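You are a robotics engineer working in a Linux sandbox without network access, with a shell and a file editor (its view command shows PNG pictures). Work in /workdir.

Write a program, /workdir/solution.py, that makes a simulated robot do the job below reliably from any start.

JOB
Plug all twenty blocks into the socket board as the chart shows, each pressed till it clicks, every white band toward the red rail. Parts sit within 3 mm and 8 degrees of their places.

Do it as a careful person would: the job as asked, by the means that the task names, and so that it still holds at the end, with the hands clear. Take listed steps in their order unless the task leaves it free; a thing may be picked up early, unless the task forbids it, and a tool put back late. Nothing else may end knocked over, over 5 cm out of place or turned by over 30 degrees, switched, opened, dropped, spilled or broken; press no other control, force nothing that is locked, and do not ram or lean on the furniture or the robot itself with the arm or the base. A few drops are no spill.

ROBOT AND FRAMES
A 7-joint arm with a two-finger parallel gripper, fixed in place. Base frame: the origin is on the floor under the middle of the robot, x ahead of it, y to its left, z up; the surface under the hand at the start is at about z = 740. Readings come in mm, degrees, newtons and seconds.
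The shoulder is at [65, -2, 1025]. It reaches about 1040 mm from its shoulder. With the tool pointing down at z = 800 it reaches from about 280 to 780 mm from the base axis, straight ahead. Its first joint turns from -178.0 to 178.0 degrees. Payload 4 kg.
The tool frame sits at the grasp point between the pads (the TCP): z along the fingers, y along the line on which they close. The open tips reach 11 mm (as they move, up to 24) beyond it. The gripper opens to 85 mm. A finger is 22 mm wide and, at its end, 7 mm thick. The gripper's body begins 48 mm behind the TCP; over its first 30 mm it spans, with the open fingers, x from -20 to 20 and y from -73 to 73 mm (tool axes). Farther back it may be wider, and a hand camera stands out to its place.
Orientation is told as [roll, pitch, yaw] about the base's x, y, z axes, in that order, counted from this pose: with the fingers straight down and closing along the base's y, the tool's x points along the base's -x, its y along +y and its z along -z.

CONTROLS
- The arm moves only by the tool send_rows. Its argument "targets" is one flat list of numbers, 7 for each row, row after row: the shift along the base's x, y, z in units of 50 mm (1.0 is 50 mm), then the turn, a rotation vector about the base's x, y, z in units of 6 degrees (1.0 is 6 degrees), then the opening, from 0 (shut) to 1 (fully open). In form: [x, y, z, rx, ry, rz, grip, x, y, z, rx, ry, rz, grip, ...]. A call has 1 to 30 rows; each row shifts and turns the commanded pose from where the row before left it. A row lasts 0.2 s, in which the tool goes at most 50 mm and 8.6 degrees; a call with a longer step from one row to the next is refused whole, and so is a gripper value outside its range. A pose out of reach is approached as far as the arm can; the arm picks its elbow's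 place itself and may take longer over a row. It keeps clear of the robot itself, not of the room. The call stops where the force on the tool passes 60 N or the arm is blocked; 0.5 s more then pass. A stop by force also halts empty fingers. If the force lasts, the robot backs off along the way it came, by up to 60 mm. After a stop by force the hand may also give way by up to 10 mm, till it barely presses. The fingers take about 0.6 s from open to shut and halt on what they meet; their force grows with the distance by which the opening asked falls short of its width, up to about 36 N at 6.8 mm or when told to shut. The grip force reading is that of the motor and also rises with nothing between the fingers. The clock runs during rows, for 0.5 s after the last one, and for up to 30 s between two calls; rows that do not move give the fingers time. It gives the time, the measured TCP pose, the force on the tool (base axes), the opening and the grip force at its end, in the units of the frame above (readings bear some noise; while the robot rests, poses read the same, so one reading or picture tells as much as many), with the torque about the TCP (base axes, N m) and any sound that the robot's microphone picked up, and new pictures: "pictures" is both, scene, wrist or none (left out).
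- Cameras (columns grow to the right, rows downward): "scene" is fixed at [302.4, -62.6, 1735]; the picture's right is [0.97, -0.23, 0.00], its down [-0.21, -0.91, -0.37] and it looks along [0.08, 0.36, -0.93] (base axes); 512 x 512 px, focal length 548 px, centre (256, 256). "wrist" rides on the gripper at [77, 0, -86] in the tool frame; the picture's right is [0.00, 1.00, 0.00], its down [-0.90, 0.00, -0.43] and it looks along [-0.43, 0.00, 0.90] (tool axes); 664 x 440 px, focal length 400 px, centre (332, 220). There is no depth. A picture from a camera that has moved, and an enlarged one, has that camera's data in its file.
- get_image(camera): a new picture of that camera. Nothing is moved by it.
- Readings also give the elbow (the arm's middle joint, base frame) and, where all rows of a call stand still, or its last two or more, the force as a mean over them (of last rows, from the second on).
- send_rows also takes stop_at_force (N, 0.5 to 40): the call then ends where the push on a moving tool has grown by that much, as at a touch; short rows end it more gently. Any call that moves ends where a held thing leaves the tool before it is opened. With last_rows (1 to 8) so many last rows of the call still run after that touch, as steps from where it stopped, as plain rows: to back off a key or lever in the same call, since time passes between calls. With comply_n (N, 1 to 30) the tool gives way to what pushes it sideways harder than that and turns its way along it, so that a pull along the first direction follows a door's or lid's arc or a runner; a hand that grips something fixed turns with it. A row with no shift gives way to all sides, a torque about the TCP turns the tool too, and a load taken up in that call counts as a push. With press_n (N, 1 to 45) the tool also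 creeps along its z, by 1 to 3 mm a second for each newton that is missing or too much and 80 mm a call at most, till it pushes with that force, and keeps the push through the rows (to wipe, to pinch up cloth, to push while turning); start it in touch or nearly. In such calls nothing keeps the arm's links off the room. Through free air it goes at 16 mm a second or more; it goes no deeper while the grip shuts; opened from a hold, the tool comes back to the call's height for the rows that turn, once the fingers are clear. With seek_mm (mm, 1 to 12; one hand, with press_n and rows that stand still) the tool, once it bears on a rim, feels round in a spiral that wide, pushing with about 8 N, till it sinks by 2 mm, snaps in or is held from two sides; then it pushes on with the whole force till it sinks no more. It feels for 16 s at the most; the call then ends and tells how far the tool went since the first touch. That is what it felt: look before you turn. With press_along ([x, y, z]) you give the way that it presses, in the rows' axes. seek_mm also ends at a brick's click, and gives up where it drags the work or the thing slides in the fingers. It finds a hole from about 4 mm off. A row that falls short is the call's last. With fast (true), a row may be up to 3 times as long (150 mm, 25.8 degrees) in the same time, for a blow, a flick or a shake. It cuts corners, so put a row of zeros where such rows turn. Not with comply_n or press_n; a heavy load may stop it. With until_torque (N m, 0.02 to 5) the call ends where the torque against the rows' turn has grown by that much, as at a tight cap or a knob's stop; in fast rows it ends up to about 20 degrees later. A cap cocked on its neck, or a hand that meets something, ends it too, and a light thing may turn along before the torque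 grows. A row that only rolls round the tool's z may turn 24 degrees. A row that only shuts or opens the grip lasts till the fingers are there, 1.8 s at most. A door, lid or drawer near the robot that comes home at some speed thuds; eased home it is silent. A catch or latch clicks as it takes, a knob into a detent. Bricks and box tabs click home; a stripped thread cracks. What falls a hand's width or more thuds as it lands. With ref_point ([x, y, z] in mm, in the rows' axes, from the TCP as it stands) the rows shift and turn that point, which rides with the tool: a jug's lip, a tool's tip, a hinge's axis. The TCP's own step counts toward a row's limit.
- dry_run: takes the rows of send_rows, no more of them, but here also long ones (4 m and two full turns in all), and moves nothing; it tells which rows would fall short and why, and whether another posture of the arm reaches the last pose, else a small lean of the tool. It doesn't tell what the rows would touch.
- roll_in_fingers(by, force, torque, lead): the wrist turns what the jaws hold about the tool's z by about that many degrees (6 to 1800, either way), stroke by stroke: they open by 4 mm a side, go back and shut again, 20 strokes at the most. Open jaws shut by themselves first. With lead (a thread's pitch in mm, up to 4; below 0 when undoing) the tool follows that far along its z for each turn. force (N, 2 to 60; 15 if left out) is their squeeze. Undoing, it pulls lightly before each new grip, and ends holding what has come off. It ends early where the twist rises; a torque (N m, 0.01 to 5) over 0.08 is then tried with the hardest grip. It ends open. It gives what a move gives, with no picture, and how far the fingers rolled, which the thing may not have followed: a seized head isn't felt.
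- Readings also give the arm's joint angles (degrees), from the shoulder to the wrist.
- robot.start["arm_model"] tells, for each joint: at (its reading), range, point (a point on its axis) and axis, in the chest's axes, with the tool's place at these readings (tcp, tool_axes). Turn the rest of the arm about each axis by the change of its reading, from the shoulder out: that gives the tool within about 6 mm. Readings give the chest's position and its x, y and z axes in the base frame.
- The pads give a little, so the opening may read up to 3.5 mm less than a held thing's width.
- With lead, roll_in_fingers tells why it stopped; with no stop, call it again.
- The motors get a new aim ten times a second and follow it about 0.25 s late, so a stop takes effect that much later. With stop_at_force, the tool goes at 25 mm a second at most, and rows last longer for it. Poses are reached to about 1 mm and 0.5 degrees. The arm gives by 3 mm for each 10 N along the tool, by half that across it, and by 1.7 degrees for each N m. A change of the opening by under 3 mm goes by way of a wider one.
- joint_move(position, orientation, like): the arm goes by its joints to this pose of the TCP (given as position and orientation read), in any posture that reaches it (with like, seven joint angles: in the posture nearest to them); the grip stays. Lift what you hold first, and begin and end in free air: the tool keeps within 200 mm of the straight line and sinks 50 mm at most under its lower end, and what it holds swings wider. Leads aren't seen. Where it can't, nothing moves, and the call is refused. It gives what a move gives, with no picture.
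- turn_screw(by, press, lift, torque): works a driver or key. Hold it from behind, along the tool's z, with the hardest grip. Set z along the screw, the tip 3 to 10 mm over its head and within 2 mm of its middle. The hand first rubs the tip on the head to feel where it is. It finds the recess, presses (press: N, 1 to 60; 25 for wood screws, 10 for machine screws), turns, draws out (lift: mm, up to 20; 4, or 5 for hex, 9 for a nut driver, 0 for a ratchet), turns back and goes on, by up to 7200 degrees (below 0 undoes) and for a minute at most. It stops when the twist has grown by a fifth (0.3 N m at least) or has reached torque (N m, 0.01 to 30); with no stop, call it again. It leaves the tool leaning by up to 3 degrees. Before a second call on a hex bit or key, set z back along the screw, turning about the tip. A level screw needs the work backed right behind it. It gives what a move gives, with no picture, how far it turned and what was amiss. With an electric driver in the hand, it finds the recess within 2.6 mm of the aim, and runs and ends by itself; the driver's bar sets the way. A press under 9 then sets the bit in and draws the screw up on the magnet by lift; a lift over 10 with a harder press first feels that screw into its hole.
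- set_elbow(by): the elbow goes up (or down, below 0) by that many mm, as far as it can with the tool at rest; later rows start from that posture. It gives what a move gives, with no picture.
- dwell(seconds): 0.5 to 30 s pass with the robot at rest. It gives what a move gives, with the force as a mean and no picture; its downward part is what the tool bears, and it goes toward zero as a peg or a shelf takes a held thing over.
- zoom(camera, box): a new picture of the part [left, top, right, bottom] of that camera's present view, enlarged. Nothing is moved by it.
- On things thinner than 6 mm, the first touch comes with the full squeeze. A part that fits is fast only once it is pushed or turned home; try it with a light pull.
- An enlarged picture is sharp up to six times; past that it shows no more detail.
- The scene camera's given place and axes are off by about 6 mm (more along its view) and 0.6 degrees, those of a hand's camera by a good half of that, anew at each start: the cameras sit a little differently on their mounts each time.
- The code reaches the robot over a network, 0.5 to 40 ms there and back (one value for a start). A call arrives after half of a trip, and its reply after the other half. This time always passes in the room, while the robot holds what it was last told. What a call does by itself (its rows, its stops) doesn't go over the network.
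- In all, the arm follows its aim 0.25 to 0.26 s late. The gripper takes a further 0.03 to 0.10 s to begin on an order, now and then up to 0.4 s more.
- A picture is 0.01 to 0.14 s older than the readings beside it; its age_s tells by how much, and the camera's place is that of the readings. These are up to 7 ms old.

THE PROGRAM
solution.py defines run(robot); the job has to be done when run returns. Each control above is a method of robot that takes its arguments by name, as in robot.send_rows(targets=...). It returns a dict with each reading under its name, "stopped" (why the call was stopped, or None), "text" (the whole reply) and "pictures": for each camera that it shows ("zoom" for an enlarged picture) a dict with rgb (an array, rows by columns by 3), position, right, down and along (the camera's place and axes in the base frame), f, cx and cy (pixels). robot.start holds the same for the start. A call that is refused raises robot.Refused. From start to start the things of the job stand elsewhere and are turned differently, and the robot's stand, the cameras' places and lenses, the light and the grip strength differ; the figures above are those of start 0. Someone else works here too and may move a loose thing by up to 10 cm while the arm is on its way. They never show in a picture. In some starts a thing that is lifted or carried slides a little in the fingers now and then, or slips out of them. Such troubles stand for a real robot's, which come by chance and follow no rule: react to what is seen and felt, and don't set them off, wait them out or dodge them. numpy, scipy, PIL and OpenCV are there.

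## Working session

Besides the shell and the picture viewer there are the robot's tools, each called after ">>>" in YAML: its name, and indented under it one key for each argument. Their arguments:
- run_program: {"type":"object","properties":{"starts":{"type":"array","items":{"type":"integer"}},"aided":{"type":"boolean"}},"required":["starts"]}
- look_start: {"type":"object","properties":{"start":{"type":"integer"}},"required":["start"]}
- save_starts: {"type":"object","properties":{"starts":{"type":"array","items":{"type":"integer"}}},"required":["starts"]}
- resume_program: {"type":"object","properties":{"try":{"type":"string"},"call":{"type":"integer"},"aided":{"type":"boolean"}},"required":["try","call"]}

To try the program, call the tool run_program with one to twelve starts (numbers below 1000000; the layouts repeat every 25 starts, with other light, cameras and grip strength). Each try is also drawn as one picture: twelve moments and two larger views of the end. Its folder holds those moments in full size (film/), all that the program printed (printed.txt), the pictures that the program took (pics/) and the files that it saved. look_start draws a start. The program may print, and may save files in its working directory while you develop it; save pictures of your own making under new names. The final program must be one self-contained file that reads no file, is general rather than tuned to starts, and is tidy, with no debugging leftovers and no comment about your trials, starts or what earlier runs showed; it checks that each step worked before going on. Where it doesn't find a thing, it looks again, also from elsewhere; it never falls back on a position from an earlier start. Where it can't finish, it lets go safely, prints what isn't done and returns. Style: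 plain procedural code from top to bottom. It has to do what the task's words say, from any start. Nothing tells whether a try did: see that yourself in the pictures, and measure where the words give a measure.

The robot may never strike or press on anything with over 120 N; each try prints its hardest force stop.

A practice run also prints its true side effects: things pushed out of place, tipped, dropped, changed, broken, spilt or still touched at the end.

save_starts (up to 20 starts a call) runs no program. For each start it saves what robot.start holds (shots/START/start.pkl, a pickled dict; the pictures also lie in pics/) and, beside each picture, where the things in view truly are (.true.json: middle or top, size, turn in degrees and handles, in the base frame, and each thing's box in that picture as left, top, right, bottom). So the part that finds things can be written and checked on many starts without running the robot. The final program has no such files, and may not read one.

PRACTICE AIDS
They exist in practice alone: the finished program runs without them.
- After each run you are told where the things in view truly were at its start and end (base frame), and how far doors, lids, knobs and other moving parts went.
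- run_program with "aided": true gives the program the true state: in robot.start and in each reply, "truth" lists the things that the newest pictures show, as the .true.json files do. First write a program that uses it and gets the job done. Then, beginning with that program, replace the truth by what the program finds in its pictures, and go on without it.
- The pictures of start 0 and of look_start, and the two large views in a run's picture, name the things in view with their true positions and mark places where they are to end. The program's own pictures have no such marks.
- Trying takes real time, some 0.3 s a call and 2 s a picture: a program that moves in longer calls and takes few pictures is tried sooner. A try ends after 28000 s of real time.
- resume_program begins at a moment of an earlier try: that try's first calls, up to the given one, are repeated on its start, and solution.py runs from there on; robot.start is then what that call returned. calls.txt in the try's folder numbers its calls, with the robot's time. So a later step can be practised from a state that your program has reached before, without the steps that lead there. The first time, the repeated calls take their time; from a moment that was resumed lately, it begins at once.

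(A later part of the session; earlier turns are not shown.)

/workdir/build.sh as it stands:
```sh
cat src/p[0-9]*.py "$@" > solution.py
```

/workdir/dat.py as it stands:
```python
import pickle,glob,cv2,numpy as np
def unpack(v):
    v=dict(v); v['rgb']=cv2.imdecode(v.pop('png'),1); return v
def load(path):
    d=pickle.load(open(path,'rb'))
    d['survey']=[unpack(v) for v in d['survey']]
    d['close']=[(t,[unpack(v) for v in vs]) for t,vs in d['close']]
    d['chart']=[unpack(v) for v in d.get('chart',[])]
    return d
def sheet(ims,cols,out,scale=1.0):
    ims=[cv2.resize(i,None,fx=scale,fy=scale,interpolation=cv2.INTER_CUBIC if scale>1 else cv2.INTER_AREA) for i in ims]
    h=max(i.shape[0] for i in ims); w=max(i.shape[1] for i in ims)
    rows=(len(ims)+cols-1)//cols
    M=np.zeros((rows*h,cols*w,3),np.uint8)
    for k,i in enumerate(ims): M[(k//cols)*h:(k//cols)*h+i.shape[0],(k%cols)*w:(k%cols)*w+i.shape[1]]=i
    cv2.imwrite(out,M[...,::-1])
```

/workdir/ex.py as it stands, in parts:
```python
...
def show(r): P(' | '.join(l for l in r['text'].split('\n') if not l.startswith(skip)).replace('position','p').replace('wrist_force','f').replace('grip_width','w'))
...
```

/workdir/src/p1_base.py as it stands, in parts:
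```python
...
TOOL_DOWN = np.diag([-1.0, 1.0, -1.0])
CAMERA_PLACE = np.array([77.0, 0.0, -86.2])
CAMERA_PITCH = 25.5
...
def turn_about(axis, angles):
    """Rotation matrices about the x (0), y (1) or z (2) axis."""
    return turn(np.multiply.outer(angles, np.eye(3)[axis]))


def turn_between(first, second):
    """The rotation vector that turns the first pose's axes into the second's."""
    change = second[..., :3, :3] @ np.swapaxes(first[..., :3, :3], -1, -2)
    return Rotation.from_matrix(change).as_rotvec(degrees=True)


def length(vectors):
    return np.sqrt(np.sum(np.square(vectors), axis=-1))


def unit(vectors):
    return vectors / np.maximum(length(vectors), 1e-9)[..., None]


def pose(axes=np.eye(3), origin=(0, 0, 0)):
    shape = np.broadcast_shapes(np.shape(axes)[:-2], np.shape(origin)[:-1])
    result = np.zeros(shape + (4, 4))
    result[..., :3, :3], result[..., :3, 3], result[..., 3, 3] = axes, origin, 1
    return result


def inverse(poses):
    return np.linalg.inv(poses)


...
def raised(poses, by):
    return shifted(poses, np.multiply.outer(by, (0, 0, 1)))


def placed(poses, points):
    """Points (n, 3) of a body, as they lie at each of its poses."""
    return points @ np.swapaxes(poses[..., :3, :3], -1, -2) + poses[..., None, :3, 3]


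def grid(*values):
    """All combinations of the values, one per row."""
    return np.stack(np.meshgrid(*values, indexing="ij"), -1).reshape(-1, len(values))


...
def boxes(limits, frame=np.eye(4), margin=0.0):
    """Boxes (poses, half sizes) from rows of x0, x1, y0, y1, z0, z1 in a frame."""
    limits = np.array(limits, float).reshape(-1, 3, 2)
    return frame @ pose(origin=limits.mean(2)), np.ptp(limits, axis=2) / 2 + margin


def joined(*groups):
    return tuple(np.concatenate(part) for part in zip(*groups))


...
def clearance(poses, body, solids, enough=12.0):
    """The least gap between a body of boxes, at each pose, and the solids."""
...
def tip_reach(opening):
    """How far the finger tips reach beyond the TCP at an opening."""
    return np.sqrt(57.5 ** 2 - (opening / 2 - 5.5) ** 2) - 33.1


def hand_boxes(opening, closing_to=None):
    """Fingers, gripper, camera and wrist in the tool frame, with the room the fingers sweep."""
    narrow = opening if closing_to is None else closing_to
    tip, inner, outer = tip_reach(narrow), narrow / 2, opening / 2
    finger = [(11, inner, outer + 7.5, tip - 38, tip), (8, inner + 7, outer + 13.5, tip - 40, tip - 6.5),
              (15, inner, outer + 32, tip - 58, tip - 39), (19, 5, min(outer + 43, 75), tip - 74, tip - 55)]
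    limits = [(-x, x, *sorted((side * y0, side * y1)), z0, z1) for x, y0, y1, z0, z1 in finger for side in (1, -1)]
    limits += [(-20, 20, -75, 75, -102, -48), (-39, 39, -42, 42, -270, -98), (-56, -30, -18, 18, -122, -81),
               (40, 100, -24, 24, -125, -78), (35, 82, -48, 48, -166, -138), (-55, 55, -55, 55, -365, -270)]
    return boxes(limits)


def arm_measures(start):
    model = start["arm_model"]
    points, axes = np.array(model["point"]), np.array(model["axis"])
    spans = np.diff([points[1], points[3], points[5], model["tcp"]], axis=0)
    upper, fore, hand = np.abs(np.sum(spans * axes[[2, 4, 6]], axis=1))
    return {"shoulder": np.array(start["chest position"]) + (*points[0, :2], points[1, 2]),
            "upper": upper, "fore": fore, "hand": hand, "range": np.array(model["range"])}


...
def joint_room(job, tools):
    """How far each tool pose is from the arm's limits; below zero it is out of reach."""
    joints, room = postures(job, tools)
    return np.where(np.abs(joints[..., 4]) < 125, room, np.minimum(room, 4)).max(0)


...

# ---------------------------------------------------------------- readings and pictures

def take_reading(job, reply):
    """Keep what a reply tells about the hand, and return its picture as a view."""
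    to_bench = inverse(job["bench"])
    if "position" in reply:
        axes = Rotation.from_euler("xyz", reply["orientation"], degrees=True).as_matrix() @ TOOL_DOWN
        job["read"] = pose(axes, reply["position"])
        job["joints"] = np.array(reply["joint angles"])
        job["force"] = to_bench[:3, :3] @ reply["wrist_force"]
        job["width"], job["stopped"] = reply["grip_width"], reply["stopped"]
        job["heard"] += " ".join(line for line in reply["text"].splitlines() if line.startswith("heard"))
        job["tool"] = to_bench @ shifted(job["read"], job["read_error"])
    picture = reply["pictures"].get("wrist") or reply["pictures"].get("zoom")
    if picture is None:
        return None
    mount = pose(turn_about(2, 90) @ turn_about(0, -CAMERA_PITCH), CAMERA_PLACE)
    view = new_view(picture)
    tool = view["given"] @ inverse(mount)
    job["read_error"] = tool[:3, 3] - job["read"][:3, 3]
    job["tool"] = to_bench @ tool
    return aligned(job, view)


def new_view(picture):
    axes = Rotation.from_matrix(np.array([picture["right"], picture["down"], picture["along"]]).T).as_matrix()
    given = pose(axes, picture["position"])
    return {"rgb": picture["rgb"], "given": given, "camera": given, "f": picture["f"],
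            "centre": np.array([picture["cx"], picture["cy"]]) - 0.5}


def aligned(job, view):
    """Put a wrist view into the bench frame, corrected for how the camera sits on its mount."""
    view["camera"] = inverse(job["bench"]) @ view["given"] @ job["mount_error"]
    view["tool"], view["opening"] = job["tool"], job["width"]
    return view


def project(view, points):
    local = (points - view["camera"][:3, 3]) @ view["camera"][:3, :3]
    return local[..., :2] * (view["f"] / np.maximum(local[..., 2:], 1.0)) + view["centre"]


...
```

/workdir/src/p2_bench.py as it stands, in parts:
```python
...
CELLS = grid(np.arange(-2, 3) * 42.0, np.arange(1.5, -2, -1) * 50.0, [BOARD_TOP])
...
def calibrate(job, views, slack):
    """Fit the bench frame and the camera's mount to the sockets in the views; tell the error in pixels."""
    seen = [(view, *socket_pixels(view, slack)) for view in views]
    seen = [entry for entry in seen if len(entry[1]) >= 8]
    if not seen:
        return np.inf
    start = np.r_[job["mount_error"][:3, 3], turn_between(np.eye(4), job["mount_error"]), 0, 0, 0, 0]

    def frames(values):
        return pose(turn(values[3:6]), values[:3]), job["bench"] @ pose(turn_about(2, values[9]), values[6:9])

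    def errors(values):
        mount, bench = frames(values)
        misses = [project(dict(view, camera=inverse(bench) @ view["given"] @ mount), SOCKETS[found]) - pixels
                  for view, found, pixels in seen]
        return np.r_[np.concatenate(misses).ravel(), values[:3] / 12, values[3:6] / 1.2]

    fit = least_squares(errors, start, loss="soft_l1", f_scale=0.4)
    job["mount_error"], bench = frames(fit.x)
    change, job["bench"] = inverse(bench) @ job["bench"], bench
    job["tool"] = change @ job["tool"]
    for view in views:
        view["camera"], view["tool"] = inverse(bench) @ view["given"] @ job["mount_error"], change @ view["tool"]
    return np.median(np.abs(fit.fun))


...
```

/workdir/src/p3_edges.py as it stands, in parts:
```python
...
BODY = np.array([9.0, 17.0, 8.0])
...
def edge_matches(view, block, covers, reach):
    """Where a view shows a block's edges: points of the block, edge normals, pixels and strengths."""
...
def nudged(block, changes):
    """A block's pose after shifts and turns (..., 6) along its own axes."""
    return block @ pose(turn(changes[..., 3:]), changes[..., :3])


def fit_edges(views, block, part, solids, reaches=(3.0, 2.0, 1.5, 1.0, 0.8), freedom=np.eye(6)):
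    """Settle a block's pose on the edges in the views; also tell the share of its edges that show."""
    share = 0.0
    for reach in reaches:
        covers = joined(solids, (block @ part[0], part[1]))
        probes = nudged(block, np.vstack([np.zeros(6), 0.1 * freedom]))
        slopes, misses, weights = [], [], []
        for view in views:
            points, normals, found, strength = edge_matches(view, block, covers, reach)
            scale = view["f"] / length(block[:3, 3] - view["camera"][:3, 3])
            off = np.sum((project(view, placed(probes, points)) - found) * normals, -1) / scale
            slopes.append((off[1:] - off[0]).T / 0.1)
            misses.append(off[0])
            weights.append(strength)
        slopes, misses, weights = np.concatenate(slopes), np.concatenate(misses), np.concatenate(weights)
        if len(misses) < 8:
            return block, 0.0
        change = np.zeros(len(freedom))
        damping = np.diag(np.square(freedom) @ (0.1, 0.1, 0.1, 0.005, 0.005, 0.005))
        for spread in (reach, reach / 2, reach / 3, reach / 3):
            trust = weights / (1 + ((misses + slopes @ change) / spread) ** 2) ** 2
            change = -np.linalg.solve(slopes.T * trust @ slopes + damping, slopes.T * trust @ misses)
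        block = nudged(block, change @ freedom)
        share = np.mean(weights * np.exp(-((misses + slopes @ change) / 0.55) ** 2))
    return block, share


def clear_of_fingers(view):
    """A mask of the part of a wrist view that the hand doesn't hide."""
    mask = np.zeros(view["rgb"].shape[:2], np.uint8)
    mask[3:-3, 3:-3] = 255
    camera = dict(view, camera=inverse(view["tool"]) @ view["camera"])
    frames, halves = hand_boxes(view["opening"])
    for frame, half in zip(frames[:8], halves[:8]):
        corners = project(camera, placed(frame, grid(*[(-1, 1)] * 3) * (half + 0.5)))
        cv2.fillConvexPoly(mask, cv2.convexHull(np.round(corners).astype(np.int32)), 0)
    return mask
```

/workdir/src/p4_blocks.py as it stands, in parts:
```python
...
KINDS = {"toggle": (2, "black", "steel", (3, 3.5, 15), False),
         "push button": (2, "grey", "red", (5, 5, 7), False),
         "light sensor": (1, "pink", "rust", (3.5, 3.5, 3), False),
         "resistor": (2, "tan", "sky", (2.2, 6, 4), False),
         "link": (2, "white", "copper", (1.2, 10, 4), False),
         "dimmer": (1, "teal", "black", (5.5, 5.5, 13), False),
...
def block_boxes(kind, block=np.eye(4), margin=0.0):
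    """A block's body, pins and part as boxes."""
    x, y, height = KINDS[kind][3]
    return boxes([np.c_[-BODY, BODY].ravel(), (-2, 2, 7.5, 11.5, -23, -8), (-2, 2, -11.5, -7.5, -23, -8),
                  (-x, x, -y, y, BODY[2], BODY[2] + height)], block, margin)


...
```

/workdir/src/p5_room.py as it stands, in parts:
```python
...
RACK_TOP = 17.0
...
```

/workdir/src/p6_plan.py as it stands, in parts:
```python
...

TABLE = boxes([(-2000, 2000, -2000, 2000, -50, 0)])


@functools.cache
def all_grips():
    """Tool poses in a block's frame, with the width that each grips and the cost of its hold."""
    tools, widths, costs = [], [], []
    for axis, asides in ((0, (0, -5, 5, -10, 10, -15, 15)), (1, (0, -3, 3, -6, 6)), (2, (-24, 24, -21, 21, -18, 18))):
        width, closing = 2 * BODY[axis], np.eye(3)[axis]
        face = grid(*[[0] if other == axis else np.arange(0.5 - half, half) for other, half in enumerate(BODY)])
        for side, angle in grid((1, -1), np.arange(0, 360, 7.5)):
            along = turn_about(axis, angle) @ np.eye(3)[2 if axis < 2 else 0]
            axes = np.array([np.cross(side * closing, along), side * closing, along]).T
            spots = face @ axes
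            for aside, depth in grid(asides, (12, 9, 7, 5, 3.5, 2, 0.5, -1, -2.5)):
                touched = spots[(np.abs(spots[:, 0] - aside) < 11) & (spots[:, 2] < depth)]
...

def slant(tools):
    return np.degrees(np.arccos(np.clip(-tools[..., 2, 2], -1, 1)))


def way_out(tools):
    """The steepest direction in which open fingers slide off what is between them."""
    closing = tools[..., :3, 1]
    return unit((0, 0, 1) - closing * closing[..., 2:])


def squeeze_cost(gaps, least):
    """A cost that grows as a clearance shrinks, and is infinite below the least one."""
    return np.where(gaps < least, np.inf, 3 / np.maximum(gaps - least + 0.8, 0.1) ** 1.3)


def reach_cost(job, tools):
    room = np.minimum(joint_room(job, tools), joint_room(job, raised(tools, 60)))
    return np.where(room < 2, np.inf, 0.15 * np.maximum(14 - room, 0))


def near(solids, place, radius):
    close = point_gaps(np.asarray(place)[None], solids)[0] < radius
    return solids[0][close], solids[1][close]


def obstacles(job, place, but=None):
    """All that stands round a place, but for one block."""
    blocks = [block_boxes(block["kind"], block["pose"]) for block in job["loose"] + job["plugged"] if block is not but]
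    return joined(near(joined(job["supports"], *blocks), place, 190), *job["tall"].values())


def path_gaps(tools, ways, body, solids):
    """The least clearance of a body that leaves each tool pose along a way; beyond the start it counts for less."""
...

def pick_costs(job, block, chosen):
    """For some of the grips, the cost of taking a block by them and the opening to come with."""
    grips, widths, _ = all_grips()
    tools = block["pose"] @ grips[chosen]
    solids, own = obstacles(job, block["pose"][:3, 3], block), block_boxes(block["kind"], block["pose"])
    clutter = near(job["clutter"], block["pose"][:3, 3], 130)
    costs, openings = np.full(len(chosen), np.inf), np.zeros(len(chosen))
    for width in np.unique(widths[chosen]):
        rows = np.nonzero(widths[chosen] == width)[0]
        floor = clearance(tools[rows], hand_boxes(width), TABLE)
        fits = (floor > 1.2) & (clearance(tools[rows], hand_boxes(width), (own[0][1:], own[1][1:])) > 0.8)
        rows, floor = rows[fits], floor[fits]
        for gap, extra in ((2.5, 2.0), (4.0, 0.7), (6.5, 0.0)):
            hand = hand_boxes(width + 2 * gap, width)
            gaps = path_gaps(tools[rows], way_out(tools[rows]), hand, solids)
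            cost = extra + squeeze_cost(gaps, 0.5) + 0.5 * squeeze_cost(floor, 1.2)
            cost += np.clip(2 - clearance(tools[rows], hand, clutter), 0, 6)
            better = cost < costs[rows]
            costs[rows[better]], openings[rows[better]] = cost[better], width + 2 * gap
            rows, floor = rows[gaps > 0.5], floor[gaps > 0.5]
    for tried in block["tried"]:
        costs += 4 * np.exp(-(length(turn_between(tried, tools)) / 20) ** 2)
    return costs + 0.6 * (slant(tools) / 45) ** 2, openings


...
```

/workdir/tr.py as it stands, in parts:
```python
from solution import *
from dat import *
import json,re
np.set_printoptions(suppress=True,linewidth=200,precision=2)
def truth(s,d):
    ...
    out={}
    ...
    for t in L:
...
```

View /workdir/v/m.png

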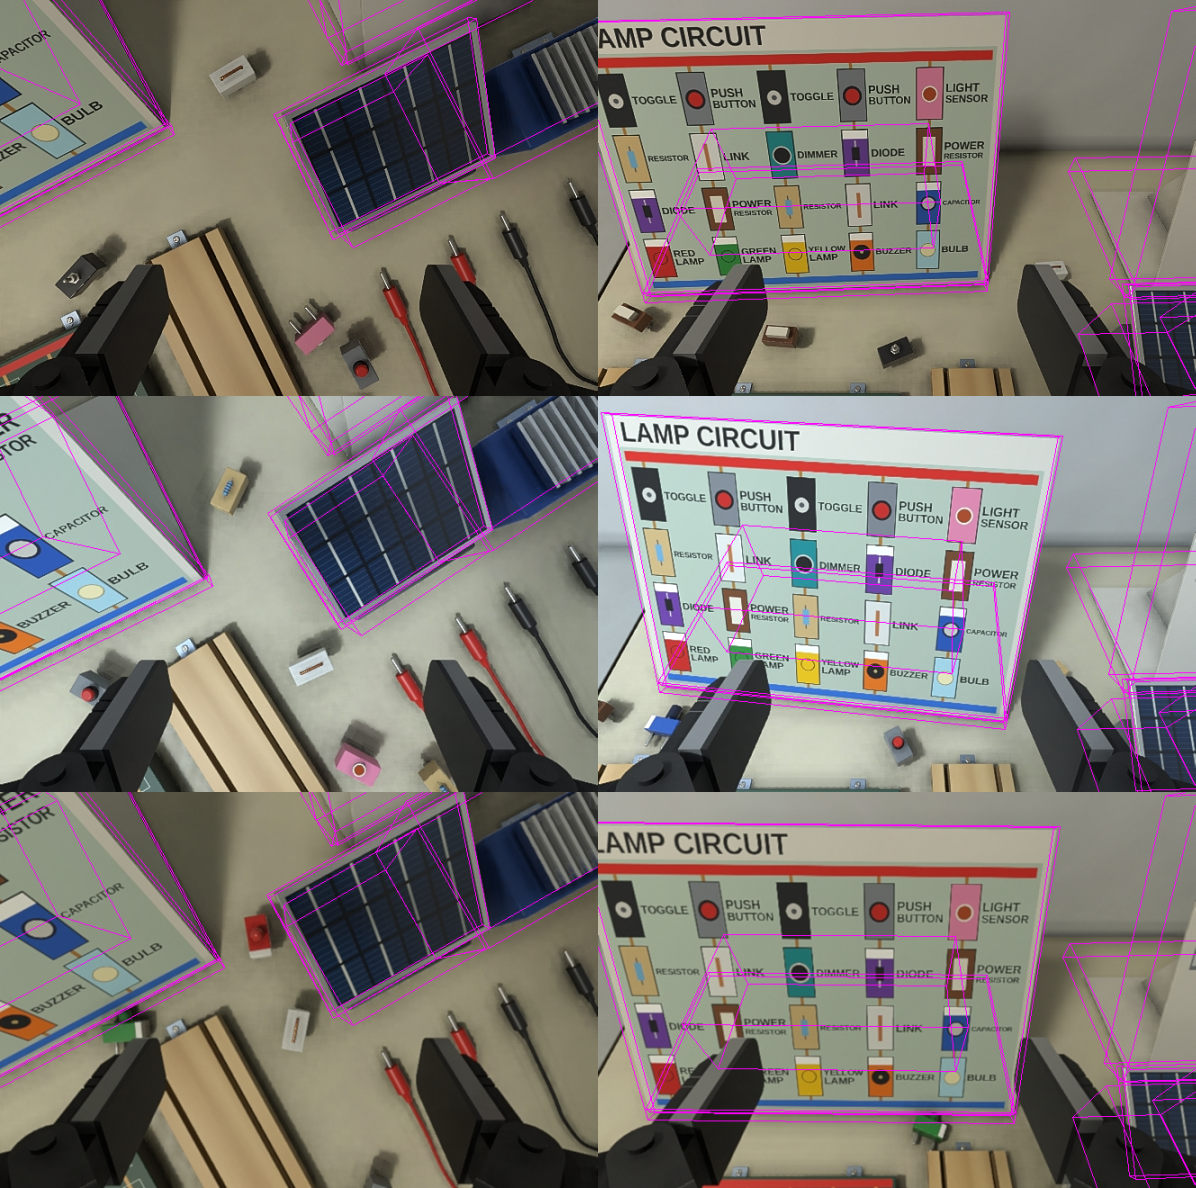

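```bash
cd /workdir; python - <<'E'
import re
p=open('src/p1_base.py').read()
old=p[p.index("def hand_boxes"):p.index("def arm_measures")]
new='''def hand_boxes(opening, closing_to=None):
    """Fingers, gripper, camera and wrist in the tool frame, with the room the fingers sweep."""
    narrow = opening if closing_to is None else closing_to
    tip, inner, outer = tip_reach(narrow), narrow / 2, opening / 2
    finger = [(11, inner, outer + 7.5, tip - 38, tip), (8, inner + 7, outer + 13.5, tip - 40, tip - 6.5),
              (15, inner, outer + 32, tip - 58, tip - 39), (19, 5, min(outer + 43, 75), tip - 74, tip - 55)]
    limits = [(-x, x, *sorted((side * y0, side * y1)), z0, z1) for x, y0, y1, z0, z1 in finger for side in (1, -1)]
    knuckle = 65 + 0.23 * outer
    limits += [(-20, 20, -knuckle, knuckle, -78 - 0.45 * outer, -48), (-20, 20, -44, 44, -270, -75),
               (-40, 40, -22, 22, -270, -98), (-33, 33, -34, 34, -270, -98), (-56, -30, -18, 18, -122, -81),
               (40, 100, -24, 24, -125, -78), (35, 82, -48, 48, -166, -138), (-55, 55, -55, 55, -365, -270)]
    return boxes(limits)


'''
p=p.replace(old,new)
p=p.replace('''    mount = pose(turn_about(2, 90) @ turn_about(0, -CAMERA_PITCH), CAMERA_PLACE)
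    view = new_view(picture)
    tool = view["given"] @ inverse(mount)
''','''    view = new_view(picture)
    tool = view["given"] @ inverse(MOUNT)
''')
p=p.replace('''# ---------------------------------------------------------------- readings and pictures

''','''# ---------------------------------------------------------------- readings and pictures

MOUNT = pose(turn_about(2, 90) @ turn_about(0, -CAMERA_PITCH), CAMERA_PLACE)


''')
e=open('src/p3_edges.py').read()
cf=e[e.index("def clear_of_fingers"):]
e=e[:e.index("def clear_of_fingers")].rstrip()+"\n"
p=p.replace('''    view["tool"], view["opening"] = job["tool"], job["width"]
    return view

''','''    view["tool"], view["opening"] = job["tool"], job["width"]
    view["clear"] = clear_of_fingers(view)
    return view


'''+cf.rstrip()+"\n\n")
open('src/p1_base.py','w').write(p)
old=e[e.index("def fit_edges"):]
new='''def leeway(block, frame, spreads):
    """The likely shifts and turns of a block, given along the axes of a frame, as rows in its own axes."""
    return np.reshape(spreads, (6, 1)) * np.kron(np.eye(2), frame[:3, :3].T @ block[:3, :3])


def fit_edges(views, start, part, solids, reaches, freedom=np.diag([3.0, 3, 3, 12, 12, 12])):
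    """Settle a block's pose on the edges in the views; also tell the share of its edges that show."""
    block, total, share = start, np.zeros(6), 0.0
    for reach in reaches:
        covers = joined(solids, (block @ part[0], part[1]))
        probes = nudged(start, (total + 0.05 * np.eye(7, 6, -1)) @ freedom)
        slopes, misses, weights = [], [], []
        for view in views:
            points, normals, found, strength = edge_matches(view, block, covers, reach)
            scale = view["f"] / length(block[:3, 3] - view["camera"][:3, 3])
            off = np.sum((project(view, placed(probes, points)) - found) * normals, -1) / scale
            slopes.append((off[1:] - off[0]).T / 0.05)
            misses.append(off[0])
            weights.append(strength)
        slopes, misses, weights = np.concatenate(slopes), np.concatenate(misses), np.concatenate(weights)
        if len(misses) < 8:
            return block, 0.0
        change = np.zeros(6)
        for spread in (reach, reach / 2, reach / 3, reach / 3):
            trusted = slopes.T * weights / (1 + ((misses + slopes @ change) / spread) ** 2) ** 2
            change = -np.linalg.solve(trusted @ slopes + 0.4 * np.eye(6), trusted @ misses + 0.4 * total)
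        total = total + change
        block = nudged(start, total @ freedom)
        share = np.mean(weights * np.exp(-((misses + slopes @ change) / 0.55) ** 2))
    return block, share
'''
e=e.replace(old,new)
open('src/p3_edges.py','w').write(e)
b=open('src/p2_bench.py').read()
b=b.replace('''inverse(bench) @ view["given"] @ job["mount_error"], change @ view["tool"]
''','''inverse(bench) @ view["given"] @ job["mount_error"], change @ view["tool"]
        view["clear"] = clear_of_fingers(view)
''')
open('src/p2_bench.py','w').write(b)

q=open('src/p6_plan.py').read()
q=q[:q.index("def pick_costs")]+'''def pick_costs(job, block, tools, width, span):
    """The cost of taking a block that spans so much with the tool at each pose, and the opening to come with."""
    place = block["pose"][:3, 3]
    solids, clutter = obstacles(job, place, block), near(job["clutter"], place, 130)
    costs, openings = np.full(len(tools), np.inf), np.zeros(len(tools))
    floor = clearance(tools, hand_boxes(width), TABLE)
    rows = np.nonzero(floor > 1.2)[0]
    for gap, extra in ((2.5, 2.0), (4.0, 0.7), (6.5, 0.0)):
        hand = hand_boxes(span + 2 * gap, width)
        gaps = path_gaps(tools[rows], way_out(tools[rows]), hand, solids)
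        cost = extra + squeeze_cost(gaps, 0.5) + 0.5 * squeeze_cost(floor[rows], 1.2)
        cost += np.clip(2 - clearance(tools[rows], hand, clutter), 0, 6)
        better = cost < costs[rows]
        costs[rows[better]], openings[rows[better]] = cost[better], span + 2 * gap
        rows = rows[gaps > 0.5]
    for tried in job["tried"]:
        if length(tried[:3, 3] - place) < 45:
            costs += 4 * np.exp(-(length(turn_between(tried, tools)) / 20) ** 2)
    return costs, openings


def put_costs(job, block, tools, width):
    """The cost of setting a block down with the tool at each pose, and the opening to let go with."""
    costs, openings = np.full(len(tools), np.inf), np.zeros(len(tools))
    solids = joined(obstacles(job, tools[0, :3, 3], block), TABLE)
    base = reach_cost(job, tools) + (slant(tools) / 45) ** 2
    rows = np.nonzero(np.isfinite(base))[0]
    for gap, extra in ((2.0, 0.5), (3.5, 0.0)):
        gaps = path_gaps(tools[rows], np.tile(UP, (len(rows), 1)), hand_boxes(width + 2 * gap, width), solids)
        cost = base[rows] + extra + squeeze_cost(gaps, 0.5)
        better = cost < costs[rows]
        costs[rows[better]], openings[rows[better]] = cost[better], width + 2 * gap
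        rows = rows[gaps > 0.5]
    return costs, openings


def cell_pose(cell, flip=0):
    return pose(turn_about(2, flip), CELLS[cell] + (0, 0, BODY[2]))


def upright(block):
    return block[2, 2] > 0.95


def destinations(job, block):
    """Where a block may go next, as (cost, cell or None, pose): its cell, else a rack, upright or on its side."""
    kind, taken = block["kind"], [other["cell"] for other in job["plugged"]]
    places = [(3 * job["refused"].count(cell), cell, cell_pose(cell, flip))
              for cell in range(len(CELLS)) if job["wanted"][cell] == kind and cell not in taken
              for flip in ((0,) if KINDS[kind][4] else (0, 180))]
    again = 2 * job["parked"].count(kind)
    for rack, along in itertools.product(job["racks"], (0, -60, 60, -120, 120)):
        places += [(4.5 + again, None, rack @ pose(turn_about(2, flip), (slot, along, RACK_TOP + BODY[2])))
                   for slot in RACK_SLOTS for flip in (0, 180)]
        places += [(11 + again, None, rack @ pose(turn_about(2, yaw) @ turn_about(1, roll), (0, along, RACK_TOP + BODY[0])))
                   for yaw in (0, 180) for roll in (90, -90)]
    others = joined(*job["tall"].values(), *[block_boxes(other["kind"], other["pose"])
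                                             for other in job["loose"] if other is not block])
    gaps = clearance(np.array([place[2] for place in places]), block_boxes(kind), others, 40.0)
    return sorted([(cost + (cell is None) * (40 - gap) / 12, cell, goal)
                   for (cost, cell, goal), gap in zip(places, gaps) if gap > (3 if cell is not None else 12)],
                  key=lambda place: place[0])


def best_put(job, block, grips, width, costs, limit=np.inf):
    """Of grips with costs so far, the one and the destination that cost least in all, if below a limit."""
    best = None
    for extra, cell, goal in destinations(job, block):
        slants = slant(goal @ grips)
        least = costs + extra + (slants / 45) ** 2 + 0.3
        rows = np.nonzero((slants < STEEPEST) & (least < limit))[0]
        rows = rows[np.argsort(least[rows])[:200]]
        if len(rows):
            totals, openings = put_costs(job, block, goal @ grips[rows], width)
            totals += costs[rows] + extra
            if totals.min() < limit:
                limit, row = totals.min(), rows[totals.argmin()]
                best = {"cost": limit, "row": row, "cell": cell, "goal": goal, "release": openings[totals.argmin()]}
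    return best


def plan_move(job, block):
    """The cheapest way to take a block and set it down at one of its destinations.

    Where no grip fits as the block lies, the fingers may come in askew and turn it as they shut.
    """
    grips, widths, holds = all_grips()
    own = block_boxes(block["kind"])
    others = joined(TABLE, *[block_boxes(other["kind"], other["pose"], -1.0)
                             for other in job["loose"] if other is not block])
    buried = clearance(raised(block["pose"], np.array([5.0, 12.0, 22.0])), own, others).min() < 0
    holds = holds + 5 * buried + np.where(free_of_part(block["kind"]), 0, np.inf)
    best = {"cost": np.inf, "pick": np.inf}
    for twist in (0, 15, -15, 30, -30, 45, -45):
        extra = 4 + abs(twist) / 6 if twist else 0
        if best["cost"] < extra + (6 if upright(block["pose"]) else 16):
            break
        twisted = pose(turn_about(2, twist) @ block["pose"][:3, :3], block["pose"][:3, 3])
        tools = twisted @ grips
        rows = np.nonzero((slant(tools) < STEEPEST) & np.isfinite(holds)
                          & (np.abs(tools[:, 2, 1]) < (0.2 if twist else 0.75)) & (widths < (20 if twist else 40)))[0]
        if not len(rows):
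            continue
        costs = extra + holds[rows] + reach_cost(job, tools[rows]) + 0.6 * (slant(tools[rows]) / 45) ** 2
        least = costs + np.where(slant(grips[rows]) < STEEPEST, (slant(grips[rows]) / 45) ** 2, 11) + 0.5
        for batch, width in itertools.product(np.split(np.argsort(least), [300]), np.unique(widths)):
            batch = batch[(least[batch] < best["cost"]) & (widths[rows[batch]] == width)]
            if not len(batch):
                continue
            span = width * np.cos(np.radians(twist)) + 2 * BODY[1] * abs(np.sin(np.radians(twist)))
            picks, openings = pick_costs(job, block, tools[rows[batch]], width, span)
            picks += costs[batch]
            put = best_put(job, block, grips[rows[batch]], width, picks, best["cost"])
            if put:
                row = rows[batch[put["row"]]]
                best = dict(put, pick=picks[put["row"]], grip=grips[row], width=width, opening=openings[put["row"]],
                            tool=inverse(block["pose"]) @ tools[row])
    return best


def next_block(job):
    """The block to move next, with its plan: toppled ones first, while the board leaves room for a leaning hand."""
    fresh = []
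    while job["loose"]:
        for block in job["loose"]:
            if "plan" not in block:
                block["plan"] = plan_move(job, block)
                fresh.append(id(block))
        block = min(job["loose"], key=lambda block: block["plan"]["pick"] + 0.3 * block["plan"]["cost"]
                    + 7 * upright(block["pose"]))
        if id(block) not in fresh:
            del block["plan"]
        elif np.isfinite(block["plan"]["cost"]):
            return block
        elif all(id(other) in fresh for other in job["loose"]):
            return None
        else:
            for other in job["loose"]:
                if id(other) not in fresh:
                    del other["plan"]
    return None


def forget(job, block):
    """Take a block off the list of loose ones; its neighbours may now be easier to take."""
    job["loose"] = [other for other in job["loose"] if other is not block]
    for other in job["loose"]:
        if "plan" in other and other["plan"]["pick"] > 3 and length(other["pose"][:3, 3] - block["pose"][:3, 3]) < 120:
            del other["plan"]
'''
q=q.replace('''TABLE = boxes([(-2000, 2000, -2000, 2000, -50, 0)])
''','''TABLE = boxes([(-2000, 2000, -2000, 2000, -50, 0)])
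UP = np.array([0.0, 0.0, 1.0])
STEEPEST = 66.0
''')
q=q.replace('''def slant(tools):''','''@functools.cache
def free_of_part(kind):
    """Which of the grips keep off a kind's pins and part."""
    grips, widths, _ = all_grips()
    frames, halves = block_boxes(kind)
    free = np.zeros(len(grips), bool)
    for width in np.unique(widths):
        free[widths == width] = clearance(grips[widths == width], hand_boxes(width), (frames[1:], halves[1:]), 1.0) > 0.8
    return free


def slant(tools):''')
q=q.replace("unit((0, 0, 1) - closing","unit(UP - closing")
open('src/p6_plan.py','w').write(q)
E
sh build.sh; cat > g1.py <<'E'
from tr import *
import time,sys
for s in map(int,sys.argv[1:]):
    job=pickle.load(open(glob.glob(f'runs/*_start{s}/job.pkl')[-1],'rb')); job['arm'].pop('side',0)
    job.update(loose=[f for f in pickle.load(open(f'v/found{s}.pkl','rb')) if f['score']>1.2],plugged=[],clutter=boxes([]),tried=[],refused=[],parked=[])
    t0=time.time(); o=[]
    for n in range(40):
        b=next_block(job)
        if b is None: break
        p=b['plan']; tilt=np.degrees(np.arccos(b['pose'][2,2])); forget(job,b)
        tw=length(turn_between(p['tool'],p['grip']))
        if p['cost']<3.5: o.append(f"{p['cost']:.1f}")
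        else: o.append(f"[{b['kind'][:6]} t{tilt:.0f} c{p['pick']:.1f}/{p['cost']:.1f} w{p['width']:.0f}/{p['opening']:.0f}{' TW%.0f'%tw if tw>1 else ''} {slant(b['pose']@p['tool']):.0f}>{slant(p['goal']@p['grip']):.0f} {'cell' if p['cell'] is not None else 'slot' if p['goal'][2,2]>.5 else 'side'}]")
        if p['cell'] is None: job['loose'].append(dict(kind=b['kind'],pose=p['goal'])); job['parked'].append(b['kind'])
        else: job['plugged'].append(dict(kind=b['kind'],pose=p['goal'],cell=p['cell']))
    print(s,round(time.time()-t0),'s left',[(b['kind'],b['pose'][:3,3].round().tolist()) for b in job['loose']],' '.join(o),flush=True)
E
(python g1.py 100 101 102 103 104 105 > o1.txt 2>&1 &); python g1.py 106 107 108 109 110 111 > o2.txt 2>&1; sleep 20; cat o1.txt o2.txt
```

```text
100 36 s left [] [red la t90 c2.2/13.5 w34/47 7>8 side] [power  t88 c4.5/6.7 w34/47 28>60 cell] [red la t90 c5.1/6.1 w34/47 60>30 cell] 1.5 1.5 1.5 1.5 1.5 1.5 1.5 1.5 1.5 1.6 1.6 1.7 1.8 1.8 1.9 1.5 2.6 [diode t2 c5.0/5.4 w18/23 16>15 cell]
101 26 s left [] [power  t56 c4.1/5.1 w34/47 33>22 cell] 1.5 1.5 1.5 1.5 1.5 1.5 1.5 1.6 1.7 1.8 1.8 2.0 1.9 1.9 1.5 2.5 3.3 3.2
102 31 s left [] [light  t90 c2.0/13.3 w34/47 1>0 side] [light  t90 c4.7/6.6 w34/47 38>52 cell] [dimmer t90 c5.7/7.6 w34/42 38>52 cell] [resist t150 c3.9/15.3 w34/47 45>15 side] [resist t90 c5.1/6.1 w34/47 60>30 cell] 1.5 1.5 1.5 1.5 1.5 1.7 1.7 1.7 1.8 1.8 1.9 2.0 2.0 2.4 2.3 [toggle t92 c4.8/16.3 w34/42 13>15 side] [toggle t90 c4.3/9.8 w34/47 45>45 cell] 2.5
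103 27 s left [('link', [288.0, 244.0, 23.0])] 1.5 1.5 1.5 [light  t90 c5.6/7.6 w34/42 45>45 cell] 1.5 1.5 1.6 1.6 1.8 1.8 1.9 1.9 2.1 2.3 1.5 [buzzer t1 c5.1/5.2 w34/47 1>0 cell] [capaci t1 c3.5/5.6 w34/47 1>0 cell]
104 35 s left [('resistor', [288.0, 233.0, 23.0])] [capaci t89 c2.1/13.4 w34/47 1>0 side] [capaci t90 c4.7/6.6 w34/47 37>52 cell] 1.5 1.5 1.5 1.5 1.5 1.5 1.6 1.6 1.7 1.8 1.7 1.8 [green  t91 c5.0/16.3 w34/39 1>0 side] [green  t90 c4.3/9.8 w34/47 45>45 cell] [toggle t13 c6.2/6.6 w18/31 13>0 cell] [diode t90 c9.2/20.4 w16/29 15>15 side] [diode t90 c4.3/9.8 w34/47 45>45 cell] [yellow t89 c9.3/20.5 w16/29 15>15 side] [yellow t90 c4.7/6.6 w34/47 38>52 cell]
105 35 s left [] [green  t50 c4.0/5.0 w34/47 28>23 cell] [bulb t54 c4.3/5.1 w34/47 39>15 cell] [diode t149 c2.8/15.2 w34/47 14>45 side] [diode t90 c4.7/6.6 w34/47 38>52 cell] 1.5 1.5 1.5 1.5 1.5 1.5 1.5 1.5 1.7 1.8 1.7 1.7 2.0 1.5 1.7 [diode t61 c7.7/12.7 w34/47 31>30 cell] [yellow t89 c9.1/20.4 w16/29 15>15 side] [yellow t90 c4.5/9.5 w34/47 60>30 cell]
106 32 s left [] [dimmer t53 c4.1/5.2 w34/47 30>23 cell] [push b t89 c4.4/7.0 w34/47 29>60 cell] [diode t101 c2.3/14.0 w34/47 4>15 side] [diode t90 c5.1/6.1 w34/47 60>30 cell] 1.5 1.5 1.5 1.7 1.7 1.7 1.7 1.8 1.7 2.1 1.8 1.9 1.5 2.5 [green  t89 c5.3/17.2 w34/47 39>38 side] [green  t90 c4.5/9.5 w34/47 60>30 cell] [red la t2 c13.6/19.8 w18/46 TW30 54>52 slot] 2.1
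107 35 s left [] [bulb t54 c4.0/4.7 w34/47 39>15 cell] [link t89 c2.1/13.4 w34/47 1>0 side] [toggle t52 c4.7/5.7 w34/47 30>22 cell] [link t90 c5.1/6.1 w34/47 60>30 cell] [red la t51 c4.3/6.0 w34/47 21>30 cell] 1.5 1.5 1.6 1.6 1.7 [green  t89 c5.9/9.8 w34/47 37>52 cell] 1.7 1.7 1.8 2.0 1.9 2.0 [light  t91 c5.0/6.1 w34/47 61>30 cell] 2.2 [yellow t89 c5.7/16.9 w34/39 1>0 side] [yellow t90 c4.5/9.5 w34/47 60>30 cell] [power  t90 c6.4/17.6 w34/42 1>0 side] [power  t90 c4.5/9.5 w34/47 60>30 cell]
108 23 s left [] [push b t89 c2.1/13.4 w34/47 1>0 side] [link t92 c4.2/6.8 w34/47 32>60 cell] [diode t89 c4.5/6.4 w34/47 36>52 cell] [push b t90 c4.5/9.5 w34/47 60>30 cell] 1.5 1.5 1.6 1.6 1.6 1.6 1.8 2.1 1.7 1.9 1.9 1.9 1.5 2.3 [resist t90 c9.5/20.6 w16/29 7>8 side] [resist t90 c4.3/9.8 w34/47 45>45 cell]
109 25 s left [] 1.5 1.5 1.5 1.5 1.5 1.6 1.8 1.7 1.8 2.1 1.8 2.1 1.8 2.1 1.9 2.1 2.4 [link t1 c1.9/6.4 w34/47 1>0 cell] [red la t90 c9.1/20.4 w16/29 14>15 side] [red la t90 c4.7/9.7 w34/47 60>30 cell]
110 32 s left [] [power  t57 c4.0/5.1 w34/47 34>22 cell] [yellow t88 c2.0/13.3 w34/47 3>0 side] [yellow t90 c5.1/6.1 w34/47 60>30 cell] 1.5 1.5 1.5 1.5 1.5 1.5 1.6 1.6 1.6 1.6 1.6 1.8 2.0 2.0 2.6 [green  t1 c4.0/4.5 w18/31 15>15 cell] [bulb t89 c9.1/20.2 w34/39 1>0 side] [bulb t90 c4.7/9.9 w34/47 52>38 cell] [link t1 c11.3/12.3 w18/46 TW30 31>30 cell]
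111 25 s left [] [green  t91 c2.0/13.3 w34/47 1>0 side] [green  t90 c4.7/6.6 w34/47 37>52 cell] [push b t91 c4.6/7.3 w34/47 31>60 cell] [buzzer t91 c3.2/14.5 w34/47 1>0 side] [buzzer t90 c4.7/6.6 w34/47 37>52 cell] 1.5 1.5 1.5 1.5 1.5 1.6 1.5 1.6 1.7 1.7 1.7 1.8 1.9 2.4 1.5 [resist t2 c3.0/3.8 w18/31 31>30 cell] [light  t1 c3.5/3.8 w18/26 1>0 cell]
```

```bash
cd /workdir; cat > g2.py <<'E'
from tr import *
import time,sys
for s,X in ((103,(288,244)),(104,(288,233)),(106,(284,175))):
    job=pickle.load(open(glob.glob(f'runs/*_start{s}/job.pkl')[-1],'rb')); job['arm'].pop('side',0)
    job['loose']=[f for f in pickle.load(open(f'v/found{s}.pkl','rb')) if f['score']>1.2]; job['plugged']=[]; job['clutter']=boxes([])
    b=min(job['loose'],key=lambda b:length(b['pose'][:2,3]-X))
    G=grid(np.arange(170,300,5),np.arange(20,66,5),np.arange(0,360,10))
    # heading of the wrist, tilt, roll
    R=turn_about(2,G[:,0])@turn_about(1,G[:,1])@TOOL_DOWN@turn_about(2,G[:,2])
    T=pose(R,b['pose'][:3,3]-R[:,:,2]*18)
    room=joint_room(job,T); ok=room>2
    gap=clearance(T,hand_boxes(36,18),joined(*job['tall'].values(),TABLE),30)
    ok&=gap>2
    mis=np.degrees(np.arccos(np.abs(T[:,:3,1]@b['pose'][:3,:3]).clip(0,1)))
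    print(s,ok.sum(),'block y',np.degrees(np.arctan2(*b['pose'][1::-1,1])).round())
    for ax in range(3):
        i=np.nonzero(ok)[0]; i=i[np.argsort(mis[i,ax])[:6]]
        print(' axis',ax,[(G[k].tolist(),int(mis[k,ax]),int(gap[k]),int(room[k]),round(float(T[k,2,1]),2)) for k in i])
E
python g2.py; cat > g3.py <<'E'
from f6 import *
import json
ims=[]
for s in (0,3,7,12,19,22):
    im=cv2.imread(f'shots/{s}/pics/000_scene.png')[...,::-1]
    ims.append(im)
sheet(ims,3,'v/m.png',0.9)
E
python g3.py; ls shots/0/pics
```

```text
103 205 block y -175.0
 axis 0 [([205, 25, 200], 8, 9, 4, 0.14), ([205, 25, 20], 8, 9, 4, -0.14), ([205, 30, 200], 10, 5, 18, 0.17), ([205, 30, 20], 10, 5, 18, -0.17), ([200, 30, 200], 10, 6, 9, 0.17), ([200, 30, 20], 10, 6, 9, -0.17)]
 axis 1 [([235, 20, 320], 12, 7, 17, 0.22), ([240, 20, 320], 12, 3, 19, 0.22), ([240, 25, 330], 13, 3, 32, 0.21), ([240, 25, 150], 13, 3, 9, -0.21), ([230, 20, 140], 13, 7, 9, -0.22), ([230, 20, 320], 13, 7, 15, 0.22)]
 axis 2 [([225, 35, 270], 55, 3, 44, 0.57), ([205, 35, 90], 55, 3, 12, -0.57), ([200, 35, 90], 55, 3, 10, -0.57), ([195, 35, 90], 55, 3, 6, -0.57), ([200, 30, 90], 60, 4, 9, -0.5), ([225, 30, 260], 60, 3, 37, 0.49)]
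104 0 block y -147.0
 axis 0 []
 axis 1 []
 axis 2 []
106 210 block y -110.0
 axis 0 [([230, 45, 30], 46, 3, 61, -0.35), ([230, 45, 210], 46, 3, 61, 0.35), ([230, 40, 30], 47, 4, 65, -0.32), ([230, 40, 210], 47, 4, 66, 0.32), ([230, 35, 30], 47, 3, 63, -0.29), ([230, 35, 210], 47, 3, 63, 0.29)]
 axis 1 [([190, 25, 30], 11, 3, 24, -0.21), ([185, 25, 30], 11, 5, 17, -0.21), ([200, 20, 220], 11, 3, 26, 0.22), ([180, 25, 30], 13, 5, 8, -0.21), ([205, 20, 220], 13, 3, 29, 0.22), ([210, 20, 230], 13, 5, 32, 0.26)]
 axis 2 [([260, 30, 260], 61, 4, 37, 0.49), ([255, 30, 260], 61, 4, 48, 0.49), ([255, 30, 80], 61, 4, 57, -0.49), ([250, 30, 80], 61, 4, 58, -0.49), ([250, 30, 260], 61, 4, 58, 0.49), ([245, 30, 260], 61, 4, 58, 0.49)]
000_scene.json
000_scene.png
000_scene.true.json
000_wrist.json
000_wrist.png
000_wrist.true.json
```

View /workdir/v/m.png

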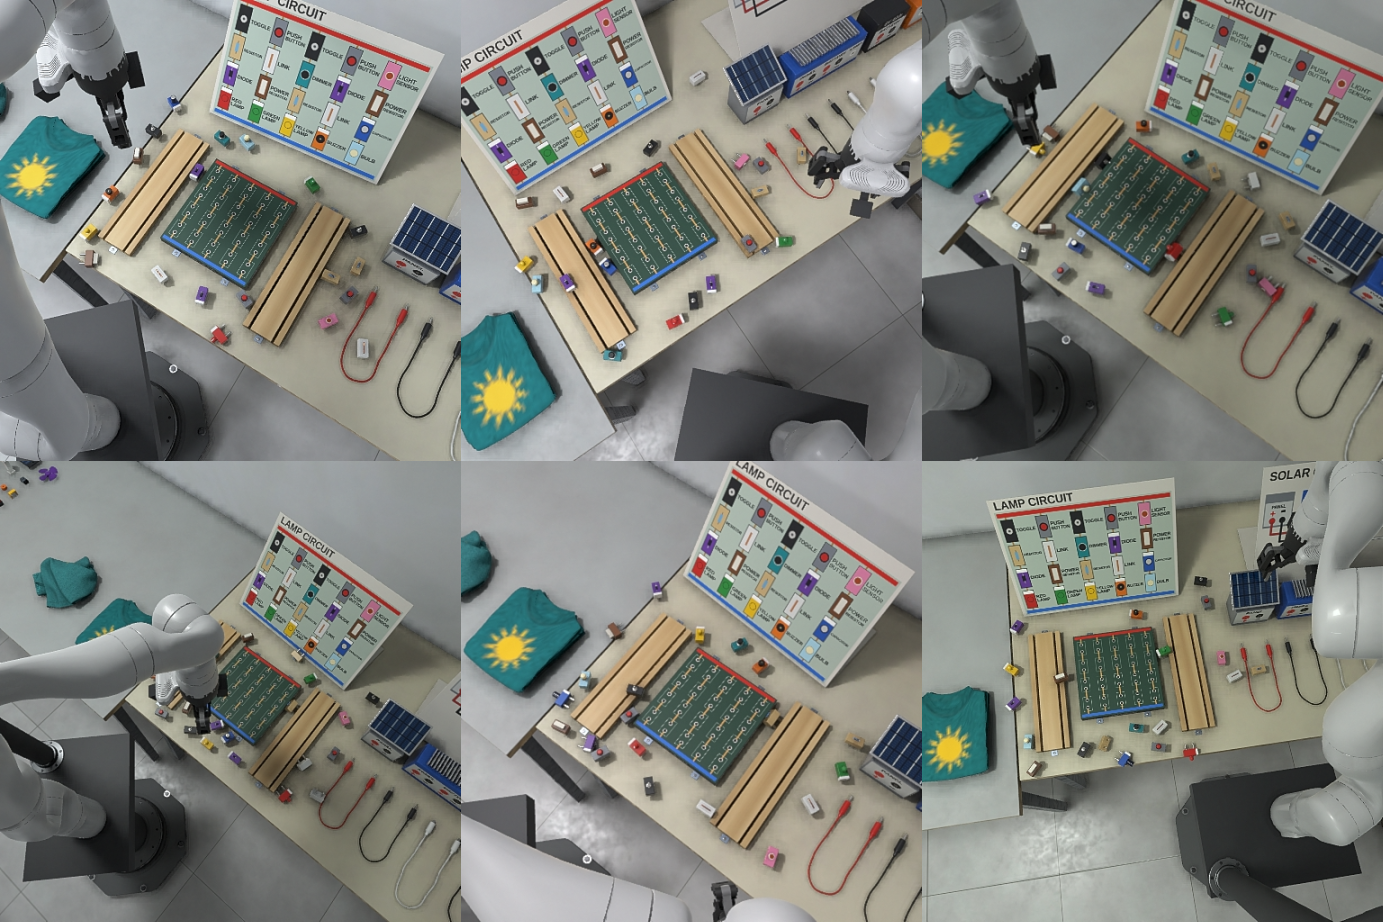

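```bash
cd /workdir; cat > g4.py <<'E'
from tr import *
import time,sys
for s,X in ((104,(288,233)),):
    job=pickle.load(open(glob.glob(f'runs/*_start{s}/job.pkl')[-1],'rb')); job['arm'].pop('side',0)
    job['loose']=[f for f in pickle.load(open(f'v/found{s}.pkl','rb')) if f['score']>1.2]; job['plugged']=[]; job['clutter']=boxes([])
    b=min(job['loose'],key=lambda b:length(b['pose'][:2,3]-X))
    print(job['arm']); print([ (k,[f[:3,3].round().tolist() for f in v[0]]) for k,v in job['tall'].items()])
    G=grid(np.arange(170,340,5),np.arange(10,81,5),np.arange(0,360,10),(-12,0,12))
    R=turn_about(2,G[:,0])@turn_about(1,G[:,1])@TOOL_DOWN@turn_about(2,G[:,2])
    T=pose(R,b['pose'][:3,3]-R[:,:,2]*24+R[:,:,0]*G[:,3:])
    room=joint_room(job,T); ok=room>2; G,T,room=G[ok],T[ok],room[ok]
    sol=joined(*job['tall'].values(),TABLE); H=hand_boxes(30,18)
    gap=clearance(T,H,sol,30)
    mis=np.degrees(np.arccos(np.abs(T[:,:3,1]@b['pose'][:3,:3]).clip(0,1)))
    for k in np.argsort(-gap)[:14]:
        per=np.array([[clearance(T[k],(H[0][i:i+1],H[1][i:i+1]),(sol[0][j:j+1],sol[1][j:j+1]),30)[0] for j in range(len(sol[0]))] for i in range(len(H[0]))])
        print(G[k],gap[k].round(1),room[k].round(),mis[k].round(),[(i,j,round(per[i,j])) for i,j in np.argwhere(per<gap[k]+4).tolist()])
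E
python g4.py; python - <<'E'
import json
for s in (4,29):
  for f in ('scene','wrist'):
    for t in json.load(open(f'/workdir/shots/{s}/pics/000_{f}.true.json'))['things']:
        if 'block' not in t['name']: print(s,t)
E
```

```text
{'shoulder': array([  60. ,   -0.1, 1024.8]), 'upper': np.float64(420.77911), 'fore': np.float64(314.35028000000005), 'hand': np.float64(309.50001), 'range': array([[-175.,  175.],
       [-126.,  126.],
       [-175.,  175.],
       [   2.,  145.],
       [-175.,  175.],
       [-117.,  117.],
       [-175.,  175.]])}
[('chart', [[26.0, 283.0, 129.0], [29.0, 312.0, 4.0], [31.0, 332.0, 50.0]]), ('solar kit', [[362.0, 136.0, 106.0], [363.0, 130.0, 42.0], [588.0, 144.0, 45.0], [568.0, 332.0, 15.0], [571.0, 321.0, 129.0]])]
[215  50  70  12] 7 52.0 [68. 53. 45.] [(0, 8, 7), (2, 8, 7), (6, 0, 8), (6, 1, 9), (8, 0, 10), (12, 0, 7), (13, 3, 9)]
[215  45  70  12] 7 47.0 [68. 48. 50.] [(0, 8, 8), (2, 8, 9), (6, 0, 10), (12, 0, 7), (13, 3, 7)]
[215  55  70  12] 5 56.0 [68. 57. 41.] [(0, 8, 5), (2, 8, 5), (4, 8, 8), (6, 0, 6), (6, 1, 7), (6, 8, 7), (8, 0, 8), (12, 0, 7)]
[230  50 240 -12] 5 60.0 [50. 67. 50.] [(1, 8, 8), (8, 0, 6), (12, 3, 5), (13, 0, 7)]
[215  45  60  12] 5 47.0 [58. 53. 54.] [(8, 0, 5), (12, 0, 8), (13, 3, 7)]
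[230  55 240 -12] 5 19.0 [51. 70. 46.] [(1, 8, 7), (3, 8, 8), (6, 0, 8), (8, 0, 5), (13, 0, 6)]
[235  50 270   0] 5 51.0 [76. 52. 41.] [(1, 8, 5), (3, 8, 5), (5, 0, 8), (7, 0, 5), (7, 1, 8), (12, 3, 7), (13, 0, 6)]
[230  50 250 -12] 4 60.0 [59. 61. 45.] [(1, 8, 7), (3, 8, 7), (12, 3, 4), (13, 0, 4)]
[230  55 250 -12] 4 30.0 [61. 64. 41.] [(1, 8, 5), (3, 8, 5), (7, 8, 7), (13, 0, 4)]
[220  25 220 -12] 4 7.0 [33. 61. 75.] [(5, 4, 6), (7, 4, 7), (8, 0, 4), (13, 0, 5)]
[235  60 240 -12] 4 41.0 [51. 77. 42.] [(1, 8, 6), (3, 8, 6), (5, 8, 6), (7, 8, 4), (8, 8, 4), (12, 3, 6)]
[245  50 270  12] 4 62.0 [70. 56. 41.] [(1, 8, 5), (3, 8, 5), (5, 0, 7), (12, 3, 4)]
[230  55 260 -12] 4 41.0 [70. 60. 38.] [(1, 8, 5), (3, 8, 4), (5, 8, 7), (7, 8, 6), (13, 0, 4)]
[240  45 260  12] 4 57.0 [61. 56. 47.] [(1, 8, 4), (3, 8, 5), (7, 0, 7), (12, 3, 7)]
```

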